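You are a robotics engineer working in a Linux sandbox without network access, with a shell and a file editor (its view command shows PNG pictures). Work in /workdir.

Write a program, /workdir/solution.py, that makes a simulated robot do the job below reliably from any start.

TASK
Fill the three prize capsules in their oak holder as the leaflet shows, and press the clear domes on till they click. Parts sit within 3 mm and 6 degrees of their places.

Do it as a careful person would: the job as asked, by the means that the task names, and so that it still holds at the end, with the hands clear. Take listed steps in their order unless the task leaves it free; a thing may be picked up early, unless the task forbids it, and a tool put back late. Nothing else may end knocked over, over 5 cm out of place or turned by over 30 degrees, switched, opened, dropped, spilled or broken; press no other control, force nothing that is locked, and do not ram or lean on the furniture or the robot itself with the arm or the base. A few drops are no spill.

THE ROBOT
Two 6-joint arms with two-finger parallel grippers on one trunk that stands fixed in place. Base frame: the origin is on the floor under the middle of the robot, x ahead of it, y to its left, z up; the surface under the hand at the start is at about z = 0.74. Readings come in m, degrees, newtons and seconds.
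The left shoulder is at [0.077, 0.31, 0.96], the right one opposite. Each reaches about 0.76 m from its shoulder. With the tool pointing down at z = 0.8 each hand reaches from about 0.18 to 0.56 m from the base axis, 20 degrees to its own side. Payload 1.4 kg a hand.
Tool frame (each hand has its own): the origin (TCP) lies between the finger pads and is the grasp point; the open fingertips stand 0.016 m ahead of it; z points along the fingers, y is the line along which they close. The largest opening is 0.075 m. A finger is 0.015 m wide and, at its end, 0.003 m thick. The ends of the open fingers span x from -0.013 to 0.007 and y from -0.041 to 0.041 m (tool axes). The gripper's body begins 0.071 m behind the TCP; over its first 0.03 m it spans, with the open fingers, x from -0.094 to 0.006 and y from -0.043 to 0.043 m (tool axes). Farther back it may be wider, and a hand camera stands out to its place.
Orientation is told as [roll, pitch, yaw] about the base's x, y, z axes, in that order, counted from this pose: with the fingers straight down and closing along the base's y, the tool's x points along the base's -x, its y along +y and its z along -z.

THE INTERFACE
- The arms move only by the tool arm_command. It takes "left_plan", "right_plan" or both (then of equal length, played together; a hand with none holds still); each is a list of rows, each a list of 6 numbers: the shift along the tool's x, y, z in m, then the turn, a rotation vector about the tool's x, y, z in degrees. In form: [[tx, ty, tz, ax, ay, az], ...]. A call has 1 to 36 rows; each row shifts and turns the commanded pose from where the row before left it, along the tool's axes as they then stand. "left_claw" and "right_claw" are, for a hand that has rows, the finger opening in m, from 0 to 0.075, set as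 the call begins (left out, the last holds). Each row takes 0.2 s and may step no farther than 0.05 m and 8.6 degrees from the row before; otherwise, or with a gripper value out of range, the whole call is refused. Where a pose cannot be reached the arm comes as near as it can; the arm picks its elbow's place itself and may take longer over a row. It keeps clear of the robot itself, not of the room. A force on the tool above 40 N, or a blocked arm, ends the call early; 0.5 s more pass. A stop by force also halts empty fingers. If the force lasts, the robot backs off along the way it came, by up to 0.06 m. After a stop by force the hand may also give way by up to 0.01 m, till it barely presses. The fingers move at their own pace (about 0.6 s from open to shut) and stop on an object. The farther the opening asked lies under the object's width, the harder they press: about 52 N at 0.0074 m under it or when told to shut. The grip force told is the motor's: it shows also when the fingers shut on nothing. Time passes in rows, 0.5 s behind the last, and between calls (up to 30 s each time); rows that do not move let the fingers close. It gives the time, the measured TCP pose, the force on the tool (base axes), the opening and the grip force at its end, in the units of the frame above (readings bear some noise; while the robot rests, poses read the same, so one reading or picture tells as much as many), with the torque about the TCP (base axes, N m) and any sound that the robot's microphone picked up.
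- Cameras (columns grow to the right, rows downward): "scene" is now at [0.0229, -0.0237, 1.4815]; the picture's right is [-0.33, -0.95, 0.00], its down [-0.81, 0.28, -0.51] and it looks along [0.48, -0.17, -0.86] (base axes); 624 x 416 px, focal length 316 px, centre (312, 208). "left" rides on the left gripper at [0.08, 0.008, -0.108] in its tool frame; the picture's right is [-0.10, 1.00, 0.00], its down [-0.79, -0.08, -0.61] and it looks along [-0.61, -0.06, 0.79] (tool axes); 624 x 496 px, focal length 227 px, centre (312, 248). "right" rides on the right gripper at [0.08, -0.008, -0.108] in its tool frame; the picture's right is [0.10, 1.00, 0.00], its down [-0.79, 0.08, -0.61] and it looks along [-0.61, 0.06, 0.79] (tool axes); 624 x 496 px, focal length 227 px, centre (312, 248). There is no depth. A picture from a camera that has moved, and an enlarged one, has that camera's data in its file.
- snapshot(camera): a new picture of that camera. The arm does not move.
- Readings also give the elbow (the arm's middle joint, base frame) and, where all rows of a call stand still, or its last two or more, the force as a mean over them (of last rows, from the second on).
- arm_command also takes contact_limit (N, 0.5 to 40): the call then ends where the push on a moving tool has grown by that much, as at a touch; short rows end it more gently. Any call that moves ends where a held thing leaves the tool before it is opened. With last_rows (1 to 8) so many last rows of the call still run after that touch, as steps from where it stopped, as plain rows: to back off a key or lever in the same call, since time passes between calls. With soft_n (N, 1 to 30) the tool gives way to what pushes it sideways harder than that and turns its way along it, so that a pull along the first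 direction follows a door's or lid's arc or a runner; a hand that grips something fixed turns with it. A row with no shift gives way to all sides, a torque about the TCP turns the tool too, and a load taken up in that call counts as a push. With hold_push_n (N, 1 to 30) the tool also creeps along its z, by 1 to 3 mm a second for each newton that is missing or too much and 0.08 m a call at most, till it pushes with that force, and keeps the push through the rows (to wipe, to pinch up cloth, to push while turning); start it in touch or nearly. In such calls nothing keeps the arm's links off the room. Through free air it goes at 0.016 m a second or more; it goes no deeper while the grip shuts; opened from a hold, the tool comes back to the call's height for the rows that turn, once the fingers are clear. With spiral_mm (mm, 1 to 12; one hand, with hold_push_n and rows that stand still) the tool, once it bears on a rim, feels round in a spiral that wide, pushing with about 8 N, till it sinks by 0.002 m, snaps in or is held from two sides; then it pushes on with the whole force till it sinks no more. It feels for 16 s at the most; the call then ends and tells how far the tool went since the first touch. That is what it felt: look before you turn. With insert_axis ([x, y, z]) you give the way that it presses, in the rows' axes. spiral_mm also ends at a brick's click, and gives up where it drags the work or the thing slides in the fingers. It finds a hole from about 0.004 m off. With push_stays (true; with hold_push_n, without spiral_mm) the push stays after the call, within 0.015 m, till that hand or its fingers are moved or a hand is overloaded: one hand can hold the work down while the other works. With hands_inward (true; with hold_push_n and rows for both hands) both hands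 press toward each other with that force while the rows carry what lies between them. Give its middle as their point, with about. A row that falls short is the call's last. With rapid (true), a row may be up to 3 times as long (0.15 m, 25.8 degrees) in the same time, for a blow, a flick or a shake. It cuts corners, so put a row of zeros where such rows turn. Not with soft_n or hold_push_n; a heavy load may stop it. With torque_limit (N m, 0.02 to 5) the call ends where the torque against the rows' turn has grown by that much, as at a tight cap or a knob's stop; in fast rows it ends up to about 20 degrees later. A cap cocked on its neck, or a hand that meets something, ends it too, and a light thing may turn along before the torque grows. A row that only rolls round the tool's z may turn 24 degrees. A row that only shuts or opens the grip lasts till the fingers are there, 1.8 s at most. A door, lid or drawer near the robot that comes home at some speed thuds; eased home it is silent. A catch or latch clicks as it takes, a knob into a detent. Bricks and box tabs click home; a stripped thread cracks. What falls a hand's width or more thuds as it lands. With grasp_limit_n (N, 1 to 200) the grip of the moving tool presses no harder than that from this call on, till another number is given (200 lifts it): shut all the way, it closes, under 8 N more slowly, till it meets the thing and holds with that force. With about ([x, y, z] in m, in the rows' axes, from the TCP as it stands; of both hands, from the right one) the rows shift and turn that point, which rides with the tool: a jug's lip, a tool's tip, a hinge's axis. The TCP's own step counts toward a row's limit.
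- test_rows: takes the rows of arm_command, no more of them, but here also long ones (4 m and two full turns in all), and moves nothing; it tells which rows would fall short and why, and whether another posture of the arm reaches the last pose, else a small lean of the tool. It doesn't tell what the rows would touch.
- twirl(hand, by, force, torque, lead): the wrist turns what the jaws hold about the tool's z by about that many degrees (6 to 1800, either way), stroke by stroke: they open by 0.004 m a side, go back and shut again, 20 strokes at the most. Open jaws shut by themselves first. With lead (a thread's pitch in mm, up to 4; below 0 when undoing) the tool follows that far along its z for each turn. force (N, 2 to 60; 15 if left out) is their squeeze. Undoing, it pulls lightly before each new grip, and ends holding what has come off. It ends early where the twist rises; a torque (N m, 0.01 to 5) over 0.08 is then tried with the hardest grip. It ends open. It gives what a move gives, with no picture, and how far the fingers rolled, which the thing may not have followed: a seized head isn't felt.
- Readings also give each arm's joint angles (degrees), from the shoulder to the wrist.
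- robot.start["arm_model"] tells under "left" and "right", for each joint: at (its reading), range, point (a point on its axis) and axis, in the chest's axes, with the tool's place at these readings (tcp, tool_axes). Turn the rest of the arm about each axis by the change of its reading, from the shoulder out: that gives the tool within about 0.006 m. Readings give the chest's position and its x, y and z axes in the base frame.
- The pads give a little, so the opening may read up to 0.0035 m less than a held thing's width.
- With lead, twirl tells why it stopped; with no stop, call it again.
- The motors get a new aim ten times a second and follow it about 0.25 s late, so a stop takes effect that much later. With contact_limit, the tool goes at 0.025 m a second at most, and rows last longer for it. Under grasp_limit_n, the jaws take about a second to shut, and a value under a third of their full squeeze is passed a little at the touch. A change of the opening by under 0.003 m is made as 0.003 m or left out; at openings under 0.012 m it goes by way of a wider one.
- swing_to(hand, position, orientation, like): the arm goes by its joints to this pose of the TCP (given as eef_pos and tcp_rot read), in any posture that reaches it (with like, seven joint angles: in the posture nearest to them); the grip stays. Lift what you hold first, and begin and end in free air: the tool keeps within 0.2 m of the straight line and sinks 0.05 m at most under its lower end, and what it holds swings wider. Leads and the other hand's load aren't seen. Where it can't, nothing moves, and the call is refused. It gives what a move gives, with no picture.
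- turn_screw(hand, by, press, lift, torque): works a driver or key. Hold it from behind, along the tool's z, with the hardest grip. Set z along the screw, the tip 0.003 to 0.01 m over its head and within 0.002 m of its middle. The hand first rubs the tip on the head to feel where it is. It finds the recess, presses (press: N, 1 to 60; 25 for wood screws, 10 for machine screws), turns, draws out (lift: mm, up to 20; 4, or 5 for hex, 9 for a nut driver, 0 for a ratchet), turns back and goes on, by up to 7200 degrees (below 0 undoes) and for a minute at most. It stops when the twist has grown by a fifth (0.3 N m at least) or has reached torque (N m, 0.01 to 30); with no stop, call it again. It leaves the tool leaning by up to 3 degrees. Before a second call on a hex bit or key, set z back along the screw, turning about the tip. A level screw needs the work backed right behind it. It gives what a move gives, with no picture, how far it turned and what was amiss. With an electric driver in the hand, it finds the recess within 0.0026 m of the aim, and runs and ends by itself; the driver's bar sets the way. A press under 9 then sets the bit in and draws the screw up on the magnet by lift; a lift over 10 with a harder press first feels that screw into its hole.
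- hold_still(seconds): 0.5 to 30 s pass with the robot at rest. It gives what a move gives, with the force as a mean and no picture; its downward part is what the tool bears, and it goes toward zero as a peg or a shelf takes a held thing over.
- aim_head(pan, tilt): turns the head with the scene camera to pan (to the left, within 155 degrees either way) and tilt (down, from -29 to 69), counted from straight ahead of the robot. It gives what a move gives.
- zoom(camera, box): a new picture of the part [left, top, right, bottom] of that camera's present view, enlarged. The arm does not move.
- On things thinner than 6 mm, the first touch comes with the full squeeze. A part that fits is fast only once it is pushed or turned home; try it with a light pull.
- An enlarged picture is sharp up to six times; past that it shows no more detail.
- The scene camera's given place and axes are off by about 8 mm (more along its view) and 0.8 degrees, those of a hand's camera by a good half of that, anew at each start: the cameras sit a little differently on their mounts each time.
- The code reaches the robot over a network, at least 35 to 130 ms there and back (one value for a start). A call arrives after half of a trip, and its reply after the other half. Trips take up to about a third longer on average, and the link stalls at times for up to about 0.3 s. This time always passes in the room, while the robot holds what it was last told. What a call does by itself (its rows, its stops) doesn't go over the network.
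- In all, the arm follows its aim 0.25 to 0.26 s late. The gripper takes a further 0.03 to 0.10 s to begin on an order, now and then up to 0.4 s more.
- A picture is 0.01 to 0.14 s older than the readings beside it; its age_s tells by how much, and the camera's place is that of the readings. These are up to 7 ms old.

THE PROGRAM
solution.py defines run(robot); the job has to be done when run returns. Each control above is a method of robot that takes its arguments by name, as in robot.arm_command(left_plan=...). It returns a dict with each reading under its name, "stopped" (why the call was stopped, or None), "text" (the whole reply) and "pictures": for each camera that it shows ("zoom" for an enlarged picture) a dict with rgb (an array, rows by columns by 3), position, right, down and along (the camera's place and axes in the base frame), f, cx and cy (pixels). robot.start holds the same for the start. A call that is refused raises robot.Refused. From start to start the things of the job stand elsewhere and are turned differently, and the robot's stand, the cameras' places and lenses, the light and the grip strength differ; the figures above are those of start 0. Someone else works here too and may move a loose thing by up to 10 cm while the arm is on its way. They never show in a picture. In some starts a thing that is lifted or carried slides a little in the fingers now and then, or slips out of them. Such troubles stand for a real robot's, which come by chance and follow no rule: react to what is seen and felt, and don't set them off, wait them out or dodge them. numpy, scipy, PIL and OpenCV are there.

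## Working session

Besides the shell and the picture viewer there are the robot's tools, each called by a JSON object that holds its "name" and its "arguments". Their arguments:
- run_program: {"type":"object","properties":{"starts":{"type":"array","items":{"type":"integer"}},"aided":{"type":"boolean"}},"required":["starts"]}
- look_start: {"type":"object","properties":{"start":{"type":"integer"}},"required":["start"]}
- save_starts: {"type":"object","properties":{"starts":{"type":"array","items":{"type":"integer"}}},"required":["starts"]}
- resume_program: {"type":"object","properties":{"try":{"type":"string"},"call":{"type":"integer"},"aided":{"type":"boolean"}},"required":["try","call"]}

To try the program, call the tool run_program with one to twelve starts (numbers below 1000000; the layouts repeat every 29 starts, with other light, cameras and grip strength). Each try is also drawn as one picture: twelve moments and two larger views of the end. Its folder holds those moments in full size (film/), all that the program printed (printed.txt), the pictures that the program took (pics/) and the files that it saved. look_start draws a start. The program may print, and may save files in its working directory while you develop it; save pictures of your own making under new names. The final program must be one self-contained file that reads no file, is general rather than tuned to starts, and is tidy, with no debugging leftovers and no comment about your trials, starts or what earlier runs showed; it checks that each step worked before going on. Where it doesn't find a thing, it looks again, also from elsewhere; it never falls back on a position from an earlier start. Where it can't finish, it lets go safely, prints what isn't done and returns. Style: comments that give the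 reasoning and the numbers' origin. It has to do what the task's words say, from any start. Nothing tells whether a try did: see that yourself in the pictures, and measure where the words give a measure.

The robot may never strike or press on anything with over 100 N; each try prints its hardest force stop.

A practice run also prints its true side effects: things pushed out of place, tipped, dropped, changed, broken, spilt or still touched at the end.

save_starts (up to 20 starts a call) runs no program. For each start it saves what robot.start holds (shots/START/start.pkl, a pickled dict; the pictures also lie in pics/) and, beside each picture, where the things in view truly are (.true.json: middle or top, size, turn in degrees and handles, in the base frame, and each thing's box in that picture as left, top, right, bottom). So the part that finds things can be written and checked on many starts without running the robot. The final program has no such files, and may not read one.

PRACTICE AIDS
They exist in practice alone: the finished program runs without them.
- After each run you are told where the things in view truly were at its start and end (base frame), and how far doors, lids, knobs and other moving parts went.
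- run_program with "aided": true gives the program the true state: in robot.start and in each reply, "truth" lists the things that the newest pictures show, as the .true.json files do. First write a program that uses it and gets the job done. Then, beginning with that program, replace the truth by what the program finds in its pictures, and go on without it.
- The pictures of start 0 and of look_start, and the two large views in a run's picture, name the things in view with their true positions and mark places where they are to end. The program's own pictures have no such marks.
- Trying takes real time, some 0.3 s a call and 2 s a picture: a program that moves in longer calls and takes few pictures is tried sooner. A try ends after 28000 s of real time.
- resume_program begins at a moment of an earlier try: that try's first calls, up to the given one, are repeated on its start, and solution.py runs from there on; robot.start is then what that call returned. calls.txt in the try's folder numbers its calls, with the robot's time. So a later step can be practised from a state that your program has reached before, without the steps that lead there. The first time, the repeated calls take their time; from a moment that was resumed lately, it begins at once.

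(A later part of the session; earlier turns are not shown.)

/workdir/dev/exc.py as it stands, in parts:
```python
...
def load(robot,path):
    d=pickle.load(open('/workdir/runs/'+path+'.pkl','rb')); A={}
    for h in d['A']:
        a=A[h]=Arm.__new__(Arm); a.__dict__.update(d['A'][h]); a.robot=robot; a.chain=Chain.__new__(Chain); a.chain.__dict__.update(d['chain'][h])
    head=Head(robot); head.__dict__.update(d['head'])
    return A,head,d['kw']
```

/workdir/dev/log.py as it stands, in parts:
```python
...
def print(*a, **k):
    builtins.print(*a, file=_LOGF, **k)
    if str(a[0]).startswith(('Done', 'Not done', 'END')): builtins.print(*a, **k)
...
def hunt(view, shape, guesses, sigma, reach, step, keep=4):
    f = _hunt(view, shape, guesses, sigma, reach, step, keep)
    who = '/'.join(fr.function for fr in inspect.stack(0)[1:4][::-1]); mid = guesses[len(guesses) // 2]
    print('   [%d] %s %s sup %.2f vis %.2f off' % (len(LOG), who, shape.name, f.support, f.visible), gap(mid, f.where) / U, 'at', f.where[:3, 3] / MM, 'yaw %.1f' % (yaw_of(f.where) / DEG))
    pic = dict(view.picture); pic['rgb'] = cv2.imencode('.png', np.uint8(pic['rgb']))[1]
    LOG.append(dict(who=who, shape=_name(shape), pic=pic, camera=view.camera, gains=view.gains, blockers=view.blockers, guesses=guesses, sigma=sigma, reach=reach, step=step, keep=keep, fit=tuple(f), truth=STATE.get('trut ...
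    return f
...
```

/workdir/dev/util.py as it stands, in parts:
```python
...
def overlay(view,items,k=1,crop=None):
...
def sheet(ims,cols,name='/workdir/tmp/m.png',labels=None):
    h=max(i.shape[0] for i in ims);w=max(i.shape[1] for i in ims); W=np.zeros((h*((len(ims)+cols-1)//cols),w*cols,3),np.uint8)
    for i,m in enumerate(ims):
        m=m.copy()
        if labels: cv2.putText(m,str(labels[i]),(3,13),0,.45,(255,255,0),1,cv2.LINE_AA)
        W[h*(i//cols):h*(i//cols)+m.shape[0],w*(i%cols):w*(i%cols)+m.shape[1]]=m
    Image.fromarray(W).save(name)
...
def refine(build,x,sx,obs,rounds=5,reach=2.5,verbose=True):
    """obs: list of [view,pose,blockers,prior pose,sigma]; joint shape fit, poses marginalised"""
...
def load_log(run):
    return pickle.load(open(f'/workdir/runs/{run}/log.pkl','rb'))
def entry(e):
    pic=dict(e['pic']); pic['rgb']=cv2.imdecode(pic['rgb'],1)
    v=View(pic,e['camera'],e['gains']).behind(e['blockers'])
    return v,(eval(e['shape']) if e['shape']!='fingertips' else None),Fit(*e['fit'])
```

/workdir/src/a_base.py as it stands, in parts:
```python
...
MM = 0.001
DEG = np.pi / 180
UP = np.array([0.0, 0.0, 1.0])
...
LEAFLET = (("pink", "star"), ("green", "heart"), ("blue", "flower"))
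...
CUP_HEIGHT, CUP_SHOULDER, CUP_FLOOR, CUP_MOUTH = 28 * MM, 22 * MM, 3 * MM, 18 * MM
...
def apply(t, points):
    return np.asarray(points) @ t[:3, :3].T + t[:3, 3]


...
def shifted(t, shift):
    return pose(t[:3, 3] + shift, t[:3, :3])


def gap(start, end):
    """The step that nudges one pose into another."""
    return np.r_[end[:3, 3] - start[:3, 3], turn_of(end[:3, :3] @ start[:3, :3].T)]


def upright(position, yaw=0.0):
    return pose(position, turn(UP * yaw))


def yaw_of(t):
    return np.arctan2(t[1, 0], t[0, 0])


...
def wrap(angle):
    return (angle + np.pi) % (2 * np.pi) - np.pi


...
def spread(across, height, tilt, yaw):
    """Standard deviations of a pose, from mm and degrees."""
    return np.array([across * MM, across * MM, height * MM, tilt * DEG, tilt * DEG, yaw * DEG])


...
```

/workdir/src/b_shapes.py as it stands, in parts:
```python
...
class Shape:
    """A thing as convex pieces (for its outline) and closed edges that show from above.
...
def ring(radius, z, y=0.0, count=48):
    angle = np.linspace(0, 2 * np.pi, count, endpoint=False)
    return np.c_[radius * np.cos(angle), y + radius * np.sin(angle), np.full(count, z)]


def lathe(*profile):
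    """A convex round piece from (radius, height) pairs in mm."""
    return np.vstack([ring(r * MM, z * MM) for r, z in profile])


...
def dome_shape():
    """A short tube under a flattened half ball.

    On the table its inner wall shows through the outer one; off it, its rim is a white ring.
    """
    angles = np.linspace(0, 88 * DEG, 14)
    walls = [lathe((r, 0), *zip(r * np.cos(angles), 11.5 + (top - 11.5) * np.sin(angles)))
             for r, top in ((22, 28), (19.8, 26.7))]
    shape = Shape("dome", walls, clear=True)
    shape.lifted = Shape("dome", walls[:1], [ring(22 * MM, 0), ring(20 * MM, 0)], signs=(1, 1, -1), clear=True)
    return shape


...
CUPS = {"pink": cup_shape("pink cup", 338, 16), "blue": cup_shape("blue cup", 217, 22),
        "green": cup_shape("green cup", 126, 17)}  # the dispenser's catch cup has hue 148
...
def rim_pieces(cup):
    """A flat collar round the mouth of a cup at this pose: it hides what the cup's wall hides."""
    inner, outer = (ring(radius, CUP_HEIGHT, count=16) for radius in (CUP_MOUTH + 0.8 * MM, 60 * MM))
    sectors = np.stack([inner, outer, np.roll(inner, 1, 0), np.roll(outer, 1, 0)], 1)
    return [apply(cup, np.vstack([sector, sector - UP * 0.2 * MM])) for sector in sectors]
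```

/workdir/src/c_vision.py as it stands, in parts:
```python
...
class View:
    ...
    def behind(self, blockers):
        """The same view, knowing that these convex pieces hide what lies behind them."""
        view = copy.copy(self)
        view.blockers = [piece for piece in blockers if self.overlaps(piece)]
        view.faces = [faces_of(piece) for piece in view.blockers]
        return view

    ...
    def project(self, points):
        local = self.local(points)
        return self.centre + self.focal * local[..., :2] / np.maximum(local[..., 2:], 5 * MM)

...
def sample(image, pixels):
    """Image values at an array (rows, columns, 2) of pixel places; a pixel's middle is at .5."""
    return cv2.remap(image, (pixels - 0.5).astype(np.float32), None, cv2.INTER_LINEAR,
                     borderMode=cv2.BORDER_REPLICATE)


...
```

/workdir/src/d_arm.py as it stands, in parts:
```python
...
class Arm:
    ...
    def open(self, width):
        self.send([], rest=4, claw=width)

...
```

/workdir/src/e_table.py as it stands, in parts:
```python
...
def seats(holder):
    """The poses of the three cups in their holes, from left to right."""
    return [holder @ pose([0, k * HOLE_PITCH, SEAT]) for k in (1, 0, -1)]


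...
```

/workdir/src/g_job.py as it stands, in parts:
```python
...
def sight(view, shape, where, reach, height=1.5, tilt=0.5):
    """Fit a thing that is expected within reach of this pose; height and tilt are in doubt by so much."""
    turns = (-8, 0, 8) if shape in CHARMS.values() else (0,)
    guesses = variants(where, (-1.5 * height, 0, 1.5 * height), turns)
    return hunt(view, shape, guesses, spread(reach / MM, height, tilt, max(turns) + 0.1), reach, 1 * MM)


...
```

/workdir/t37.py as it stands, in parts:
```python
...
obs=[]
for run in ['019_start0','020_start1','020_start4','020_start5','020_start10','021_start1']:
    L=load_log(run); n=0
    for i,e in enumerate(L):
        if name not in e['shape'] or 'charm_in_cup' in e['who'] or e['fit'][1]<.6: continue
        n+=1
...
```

View /workdir/tmp/m.png

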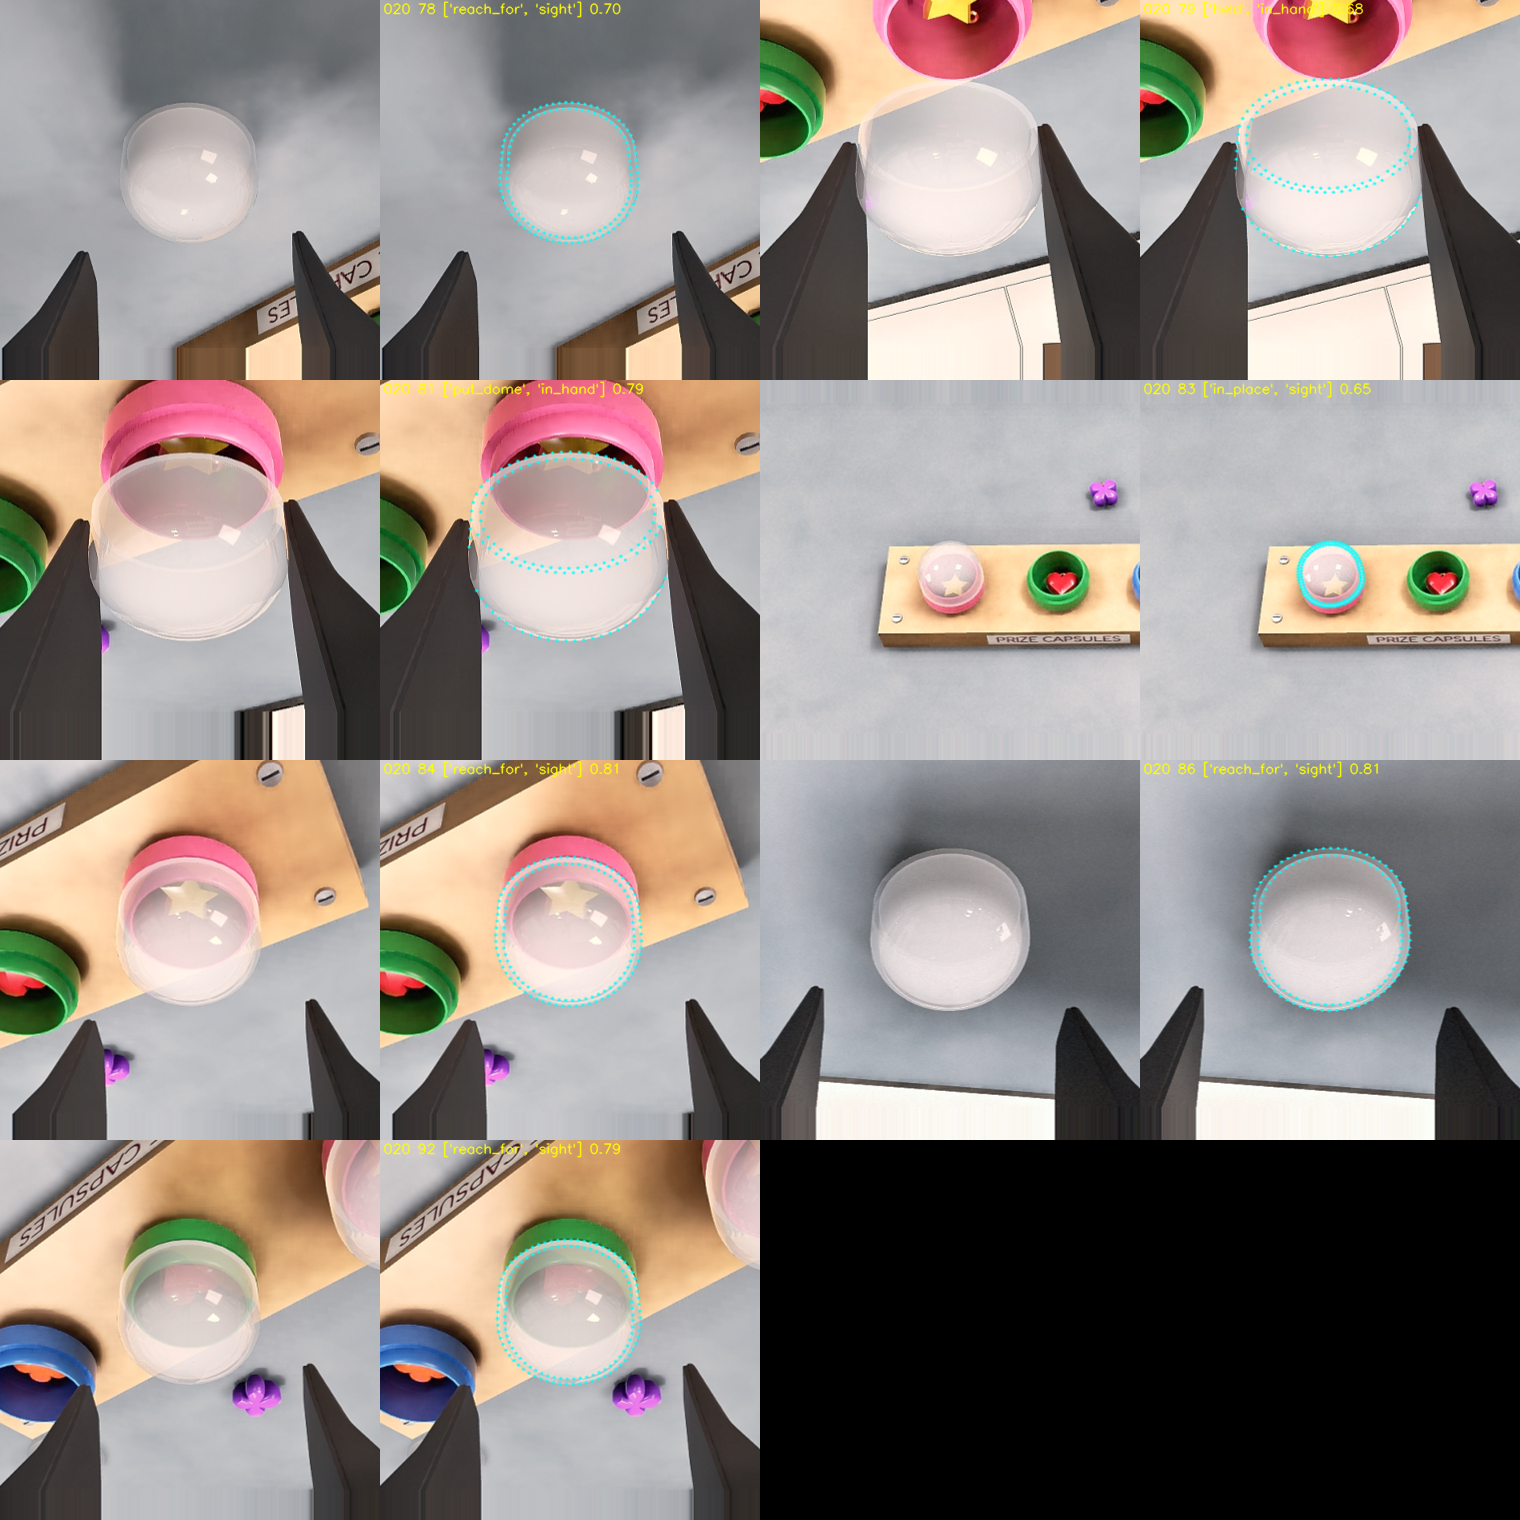

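```bash
cd /workdir && cat > t39.py <<'E'
exec(open('dev/util.py').read())
def build(x,inner=False):
    R,sh,top,e=x[:4]
    a=np.linspace(0,88*DEG,14)
    return Shape('d',[lathe((R,0),*zip(R*np.cos(a)**e,sh+(top-sh)*np.sin(a)**e))],clear=True)
obs=[]
for run in ['019_start0','020_start1','020_start4','020_start5']:
    L=load_log(run)
    for i,e in enumerate(L):
        if e['shape']=='DOME' and 'in_place' in e['who']:
            v,sh,f=entry(e); mid=e['guesses'][len(e['guesses'])//2]; seat=shifted(mid,-UP*CUP_SHOULDER)
            P=v.project(apply(seat,np.vstack([ring(r*MM,CUP_HEIGHT) for r in (5,9,12,15)])))
            T=[t['centre'][2] for t in e['truth'] if 'dome' in t['name'] and np.linalg.norm(np.array(t['centre'][:2])-mid[:2,3])<.03]
            print(run,i,'chroma q25/med/q75',np.percentile(sample(v.chroma,P[None]),[25,50,75]),T)
        if e['shape']=='DOME' and 'reach_for' in e['who'] and e['fit'][1]>.6:
            v,sh,f=entry(e); mid=e['guesses'][len(e['guesses'])//2]
            pr=upright([*f.where[:2,3],mid[2,3]+(mid[2,3]>.76)*.001]); obs.append([v,f.where,v.blockers,pr,spread(5,1,.3,.1)])
x=refine(build,[22,11.5,28,1],[.01,3,.01,.2],obs,rounds=8,reach=3)
print('dz',np.array([(o[1][2,3]-o[3][2,3])/MM for o in obs]).round(1))
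print([round(o[3][2,3],3) for o in obs])
sheet([overlay(o[0],[(build(x),o[1])],1.5,(o[1][:3,3]+UP*.014,460)) for o in obs[:6]],3)
E
python3 t39.py
```

```text
019_start0 70 chroma q25/med/q75 [0.62 0.67 0.71] []
019_start0 76 chroma q25/med/q75 [0.08 0.09 0.14] [0.788]
019_start0 78 chroma q25/med/q75 [0.4  0.55 0.75] []
019_start0 84 chroma q25/med/q75 [0.03 0.04 0.15] [0.788]
019_start0 86 chroma q25/med/q75 [0.53 0.58 0.64] []
019_start0 92 chroma q25/med/q75 [0.04 0.05 0.15] [0.788]
020_start1 77 chroma q25/med/q75 [0.62 0.65 0.68] []
020_start1 83 chroma q25/med/q75 [0.11 0.12 0.15] [0.788]
020_start1 85 chroma q25/med/q75 [0.52 0.6  0.7 ] []
020_start1 91 chroma q25/med/q75 [0.07 0.07 0.14] [0.788]
020_start1 93 chroma q25/med/q75 [0.53 0.59 0.65] []
020_start1 99 chroma q25/med/q75 [0.06 0.07 0.16] [0.788]
020_start4 68 chroma q25/med/q75 [0.64 0.67 0.7 ] []
020_start4 74 chroma q25/med/q75 [0.12 0.14 0.18] [0.788]
020_start4 81 chroma q25/med/q75 [0.5  0.61 0.67] []
020_start4 83 chroma q25/med/q75 [0.5  0.61 0.67] []
020_start4 90 chroma q25/med/q75 [0.5  0.61 0.67] []
020_start4 97 chroma q25/med/q75 [0.5  0.61 0.67] []
020_start4 104 chroma q25/med/q75 [0.5  0.61 0.67] []
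020_start5 74 chroma q25/med/q75 [0.61 0.64 0.68] []
020_start5 80 chroma q25/med/q75 [0.08 0.09 0.15] [0.788]
020_start5 82 chroma q25/med/q75 [0.5  0.56 0.75] []
020_start5 88 chroma q25/med/q75 [0.04 0.04 0.13] [0.788]
020_start5 90 chroma q25/med/q75 [0.58 0.61 0.66] []
020_start5 96 chroma q25/med/q75 [0.04 0.04 0.1 ] [0.788]
0 [22.01 11.65 28.    1.  ] sup 0.952 rms 0.252
1 [22.01 11.7  28.    1.01] sup 0.952 rms 0.251
2 [22.01 11.73 28.    1.01] sup 0.954 rms 0.249
3 [22.01 11.75 28.    1.01] sup 0.954 rms 0.249
4 [22.01 11.75 28.    1.01] sup 0.955 rms 0.25
5 [22.01 11.76 28.    1.01] sup 0.957 rms 0.25
6 [22.01 11.76 28.    1.01] sup 0.956 rms 0.25
7 [22.01 11.76 28.    1.01] sup 0.956 rms 0.25
sd [0.01 0.11 0.01 0.01] sups [0.9  0.85 1.   1.   0.96 0.98 0.91 0.99 1.   0.98 1.   0.99 0.96 0.91 0.96 0.89 0.9  0.9  1.   0.98 0.94 0.95 1.   0.99]
dz [ 0.   0.3  1.5  1.4  2.1  1.2  0.1  1.2  2.9  1.4  2.4  1.7 -0.3  0.2 -0.4 -0.7 -0.5 -0.3  1.1  0.5  1.4  0.8  3.2  1.4]
[np.float64(0.74), np.float64(0.774), np.float64(0.74), np.float64(0.774), np.float64(0.74), np.float64(0.774), np.float64(0.74), np.float64(0.774), np.float64(0.74), np.float64(0.774), np.float64(0.74), np.float64(0.774), np.float64(0.74), np.float64(0.74), np.float64(0.74), np.float64(0.74), np.float64(0.74), np.float64(0.74), np.float64(0.74), np.float64(0.774), np.float64(0.74), np.float64(0.774), np.float64(0.74), np.float64(0.774)]
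```

View /workdir/tmp/m.png

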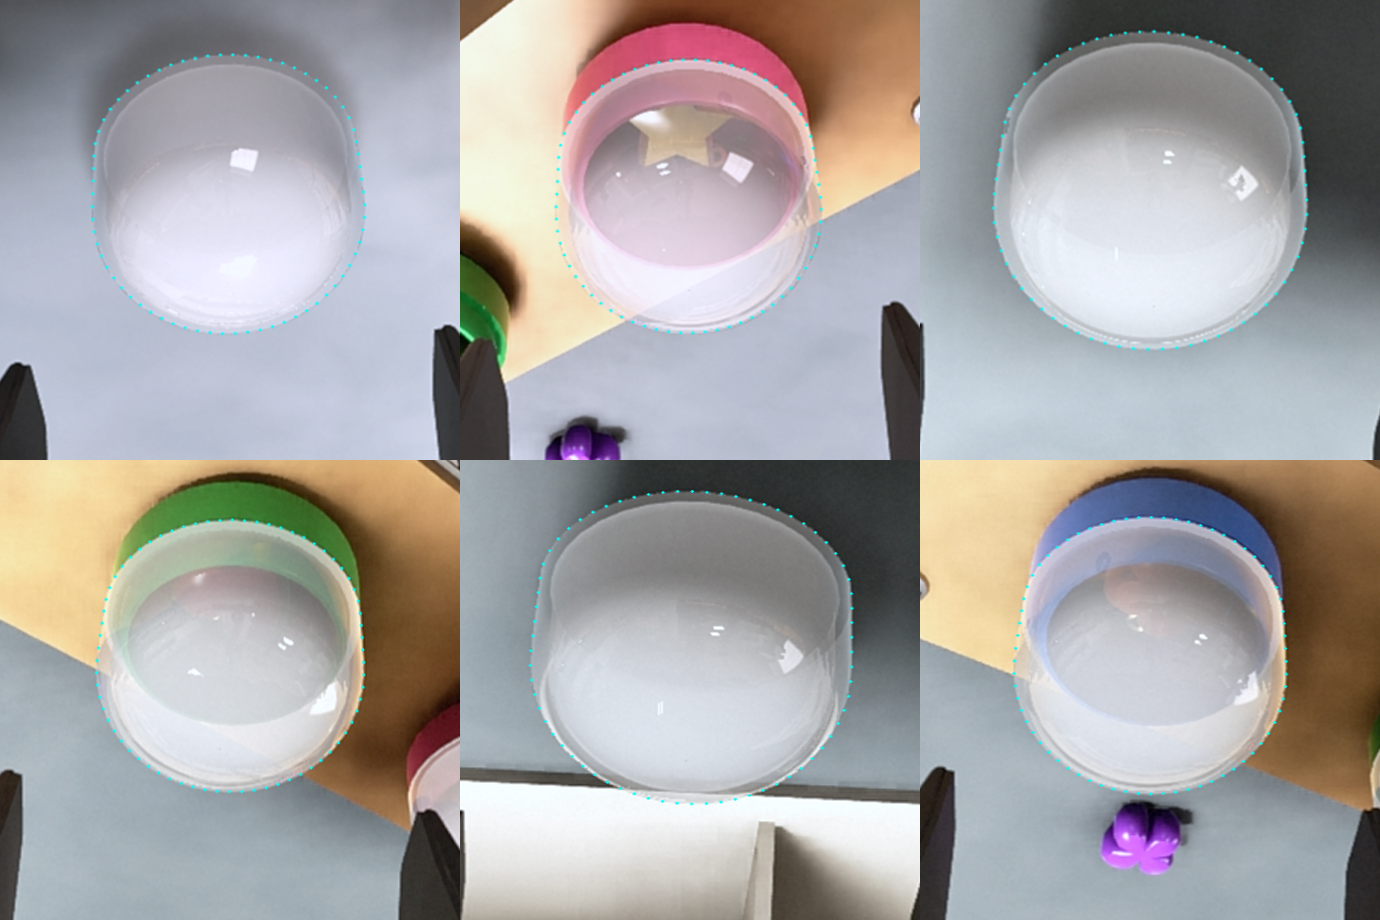

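```bash
cd /workdir && python3 - <<'E'
s=open('src/b_shapes.py').read()
s=s.replace('''    walls = [lathe((r, 0), *zip(r * np.cos(angles), 11.5 + (top - 11.5) * np.sin(angles)))
             for r, top in ((22, 28), (19.8, 26.7))]''','''    walls = [lathe((rim, 0), *zip(r * np.cos(angles), 11.8 + (top - 11.8) * np.sin(angles)))
             for rim, r, top in ((22, 22, 28), (20, 20.7, 26.8))]''')
open('src/b_shapes.py','w').write(s)
E
cat > t40.py <<'E'
exec(open('dev/util.py').read())
ims=[];lab=[]
for run in ['019_start0','020_start1','020_start4','020_start5','020_start10']:
    L=load_log(run); H=pickle.load(open(f'runs/{run}/room.pkl','rb'))[0]
    for i,e in enumerate(L):
        if 'charm_in_cup' not in e['who']: continue
        v,sh,f=entry(e); k=[c for _,c in LEAFLET].index(sh.name); seat=seats(H)[k]; cup=CUPS[LEAFLET[k][0]].seated
        near=lambda n:[t for t in e['truth'] if n in t['name'] and np.linalg.norm(np.array(t['centre'][:2])-seat[:2,3])<.03]
        if not near(sh.name): continue
        t=near(sh.name)[0]; tc=near('cup')[0]
        c=sight(v.behind([]),cup,seat,3*MM,height=.1,tilt=.1)
        vv=v.behind(rim_pieces(c.where))
        g=hunt(vv,sh,e['guesses'],e['sigma'],e['reach'],e['step'],6)
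        bb=apply(upright([0,0,0],(t['yaw']+90)*DEG),(sh.points.min(0)+sh.points.max(0))/2)[:2]
        true=np.array(t['centre'][:2])-bb-tc['centre'][:2]
        print(run,i,sh.name,'cup %.2f'%c.support,gap(seat,c.where)[:2]/MM,'sup %.2f vis %.2f'%(g.support,g.visible),'est',gap(c.where,g.where)[:2]/MM,'err',(gap(c.where,g.where)[:2]-true)/MM,'yawerr %.1f'%(wrap((yaw_of(g.where)-yaw_of(H)-(t['yaw']+90)*DEG)*sh.folds)/sh.folds/DEG),'tilt',t['tilt'],'Hyaw %.1f'%(yaw_of(H)/DEG))
        if t['tilt'] or len(ims)<7 and i%2: ims+= [overlay(vv,[],3,(seat[:3,3]+UP*.015,330)),overlay(vv,[(sh,g.where)],3,(seat[:3,3]+UP*.015,330))]; lab+=[run,i]
sheet(ims[:16],4,labels=lab)
E
python3 t40.py | sed -E 's/ +/ /g'
```

```text
Traceback (most recent call last):
  File "/workdir/t40.py", line 4, in <module>
    L=load_log(run); H=pickle.load(open(f'runs/{run}/room.pkl','rb'))[0]
                                   ~~~~^^^^^^^^^^^^^^^^^^^^^^^^^^^^^
FileNotFoundError: [Errno 2] No such file or directory: 'runs/019_start0/room.pkl'
```

View /workdir/tmp/m.png

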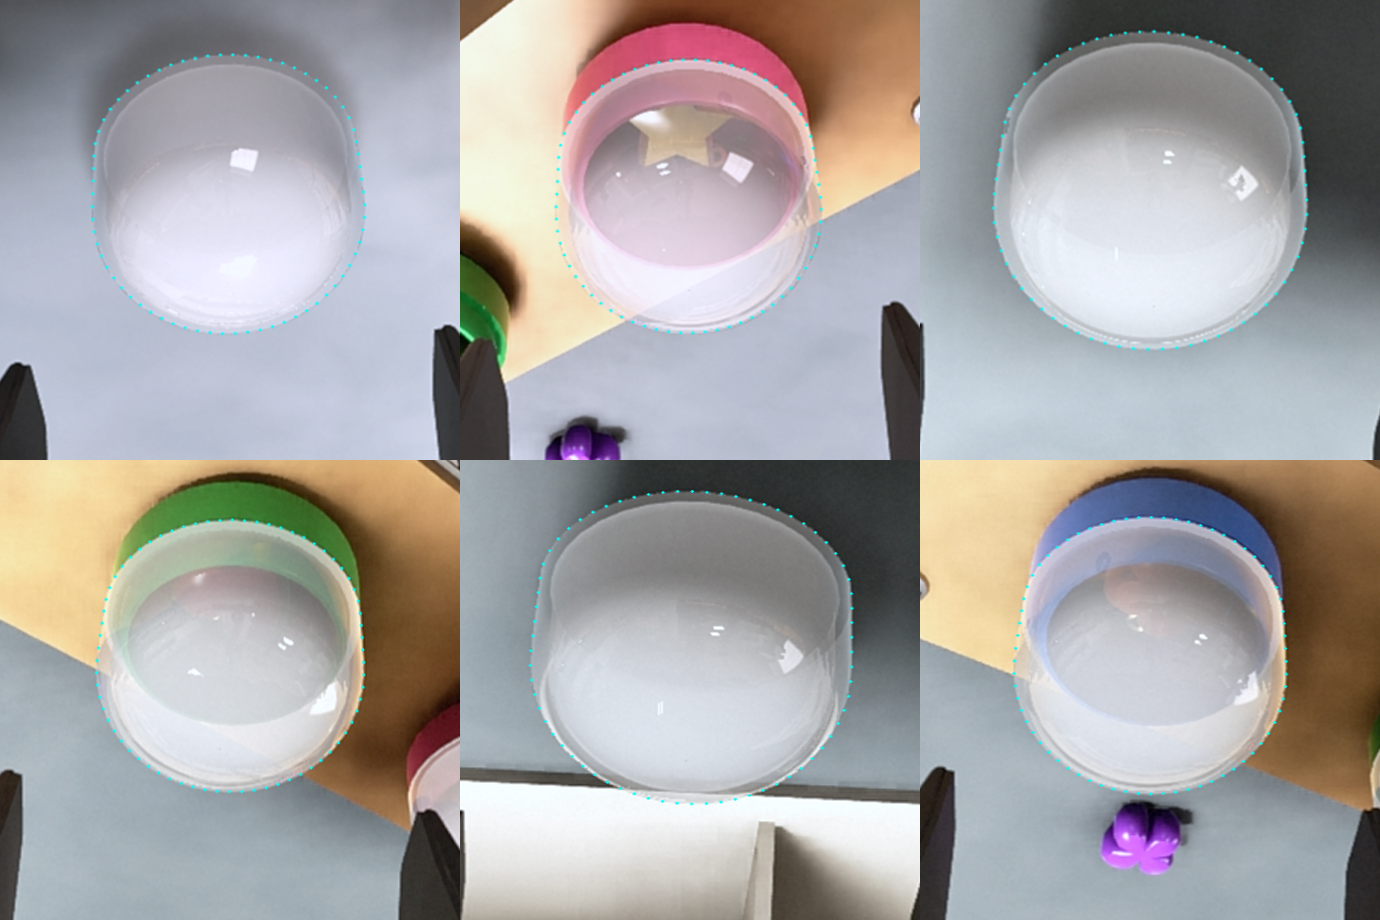

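```bash
cd /workdir && sed -i "s/'019_start0',//" t40.py && python3 t40.py | sed -E 's/ +/ /g'
```

```text
020_start1 54 star cup 0.91 [-1. 0.13] sup 0.96 vis 0.59 est [ 0.47 -0.47] err [0.42 0.18] yawerr 0.2 tilt 0 Hyaw 0.3
020_start1 56 star cup 0.91 [-0.8 -0.48] sup 0.86 vis 0.54 est [ 0.03 -0.36] err [ 0.18 -0.36] yawerr -0.7 tilt 0 Hyaw 0.3
020_start1 64 heart cup 0.91 [ 0.4 -0.61] sup 0.82 vis 0.61 est [-1.51 -1.18] err [0.48 0.82] yawerr 0.7 tilt 0 Hyaw 0.3
020_start1 66 heart cup 0.91 [0.38 0.09] sup 0.86 vis 0.65 est [-1.04 -1.84] err [-0.05 0.16] yawerr 0.2 tilt 0 Hyaw 0.3
020_start1 74 flower cup 0.92 [-0.97 0.47] sup 0.96 vis 0.56 est [0.61 0.73] err [ 0.57 -0.55] yawerr 0.3 tilt 0 Hyaw 0.3
020_start1 76 flower cup 0.93 [-0.78 0.93] sup 0.95 vis 0.56 est [0.69 0.7 ] err [-0.31 0.42] yawerr 0.1 tilt 0 Hyaw 0.3
020_start4 43 star cup 0.93 [ 0.45 -0.85] sup 1.00 vis 0.48 est [-3.23 -2.59] err [-0.31 -0.28] yawerr 0.6 tilt 0 Hyaw -0.0
020_start4 45 star cup 0.92 [-0.9 -0.25] sup 0.92 vis 0.51 est [-0.67 -3.8 ] err [0.48 0.22] yawerr 0.6 tilt 0 Hyaw -0.0
020_start4 53 heart cup 0.91 [0.2 0.6] sup 0.79 vis 0.77 est [ 0.99 -3.46] err [2.98 0.54] yawerr 18.0 tilt 38 Hyaw -0.0
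020_start4 55 heart cup 0.92 [ 0.58 -0.91] sup 0.77 vis 0.70 est [-0.01 -2.86] err [1.99 0.15] yawerr 18.7 tilt 38 Hyaw -0.0
020_start4 63 flower cup 0.91 [-0.23 -0.89] sup 0.96 vis 0.52 est [-0.51 0.34] err [ 0.43 -0.94] yawerr 0.5 tilt 0 Hyaw -0.0
020_start4 65 flower cup 0.92 [0.65 0.12] sup 0.91 vis 0.54 est [0.12 0.33] err [ 0.79 -0.42] yawerr 0.8 tilt 0 Hyaw -0.0
020_start4 67 flower cup 0.91 [-0.22 0.85] sup 0.96 vis 0.56 est [ 0.96 -0.38] err [0.39 0.03] yawerr -0.2 tilt 0 Hyaw -0.0
020_start5 49 star cup 0.86 [-0.58 -0.43] sup 0.74 vis 0.62 est [ 1.53 -0.79] err [ 0.68 -0.71] yawerr 7.3 tilt 0 Hyaw -0.2
020_start5 51 star cup 0.85 [ 0.17 -0.69] sup 0.82 vis 0.53 est [ 0.54 -0.04] err [ 0.69 -0.02] yawerr -0.6 tilt 0 Hyaw -0.2
020_start5 59 heart cup 0.81 [-0.19 -0.28] sup 0.74 vis 0.70 est [ 0.91 -0.76] err [0.9 0.24] yawerr -0.5 tilt 0 Hyaw -0.2
020_start5 67 flower cup 0.81 [-0.79 -0.58] sup 0.80 vis 0.46 est [-2.51 0.74] err [ 0.38 -0.55] yawerr -0.4 tilt 0 Hyaw -0.2
020_start5 69 flower cup 0.81 [-0.24 -0.67] sup 0.90 vis 0.47 est [-2.47 0.81] err [ 1.5 -0.47] yawerr -0.6 tilt 0 Hyaw -0.2
020_start5 71 flower cup 0.80 [0.05 0.2 ] sup 0.82 vis 0.47 est [-2.49 0.68] err [ 0.51 -0.6 ] yawerr 1.5 tilt 0 Hyaw -0.2
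020_start5 73 flower cup 0.83 [-0.73 -0.46] sup 0.85 vis 0.47 est [-2.41 0.95] err [ 0.61 -0.33] yawerr -0.7 tilt 0 Hyaw -0.2
020_start10 43 star cup 0.88 [-1.12 0.6 ] sup 0.87 vis 0.54 est [0.54 1.94] err [ 0.69 -0.02] yawerr 0.5 tilt 0 Hyaw -1.2
020_start10 45 star cup 0.90 [-0.71 -0.74] sup 0.94 vis 0.53 est [0.52 2.43] err [-0.33 0.43] yawerr 1.1 tilt 0 Hyaw -1.2
020_start10 53 heart cup 0.85 [0.13 0.42] sup 0.78 vis 0.62 est [-0.25 -0.69] err [ 0.74 -0.69] yawerr -1.1 tilt 0 Hyaw -1.2
020_start10 55 heart cup 0.85 [ 0.44 -0.54] sup 0.89 vis 0.64 est [-0.05 0.82] err [-0.05 0.82] yawerr -0.5 tilt 0 Hyaw -1.2
020_start10 57 heart cup 0.86 [ 0.78 -0.5 ] sup 0.87 vis 0.63 est [0.28 0.68] err [ 1.28 -0.32] yawerr 0.8 tilt 0 Hyaw -1.2
020_start10 65 flower cup 0.85 [ 0.21 -1.16] sup 0.92 vis 0.50 est [-0.71 0.9 ] err [0.33 0.62] yawerr -1.9 tilt 0 Hyaw -1.2
020_start10 67 flower cup 0.85 [ 0.06 -1.03] sup 0.94 vis 0.49 est [-1. 0.45] err [-0.04 0.18] yawerr 0.6 tilt 0 Hyaw -1.2
020_start10 69 flower cup 0.83 [-0.41 -1.18] sup 0.88 vis 0.52 est [-0.31 0.86] err [1.72 0.58] yawerr -4.2 tilt 0 Hyaw -1.2
020_start10 71 flower cup 0.84 [ 0.06 -0.97] sup 0.95 vis 0.49 est [-1. 0.33] err [-0.05 0.05] yawerr 0.5 tilt 0 Hyaw -1.2
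020_start10 73 flower cup 0.83 [ 0.06 -1.28] sup 0.92 vis 0.49 est [-0.96 0.38] err [ 0.05 -0.9 ] yawerr 0.8 tilt 0 Hyaw -1.2
020_start10 75 flower cup 0.86 [-0.01 -1.12] sup 0.94 vis 0.50 est [-0.96 0.23] err [ 0.02 -0.05] yawerr 0.5 tilt 0 Hyaw -1.2
```

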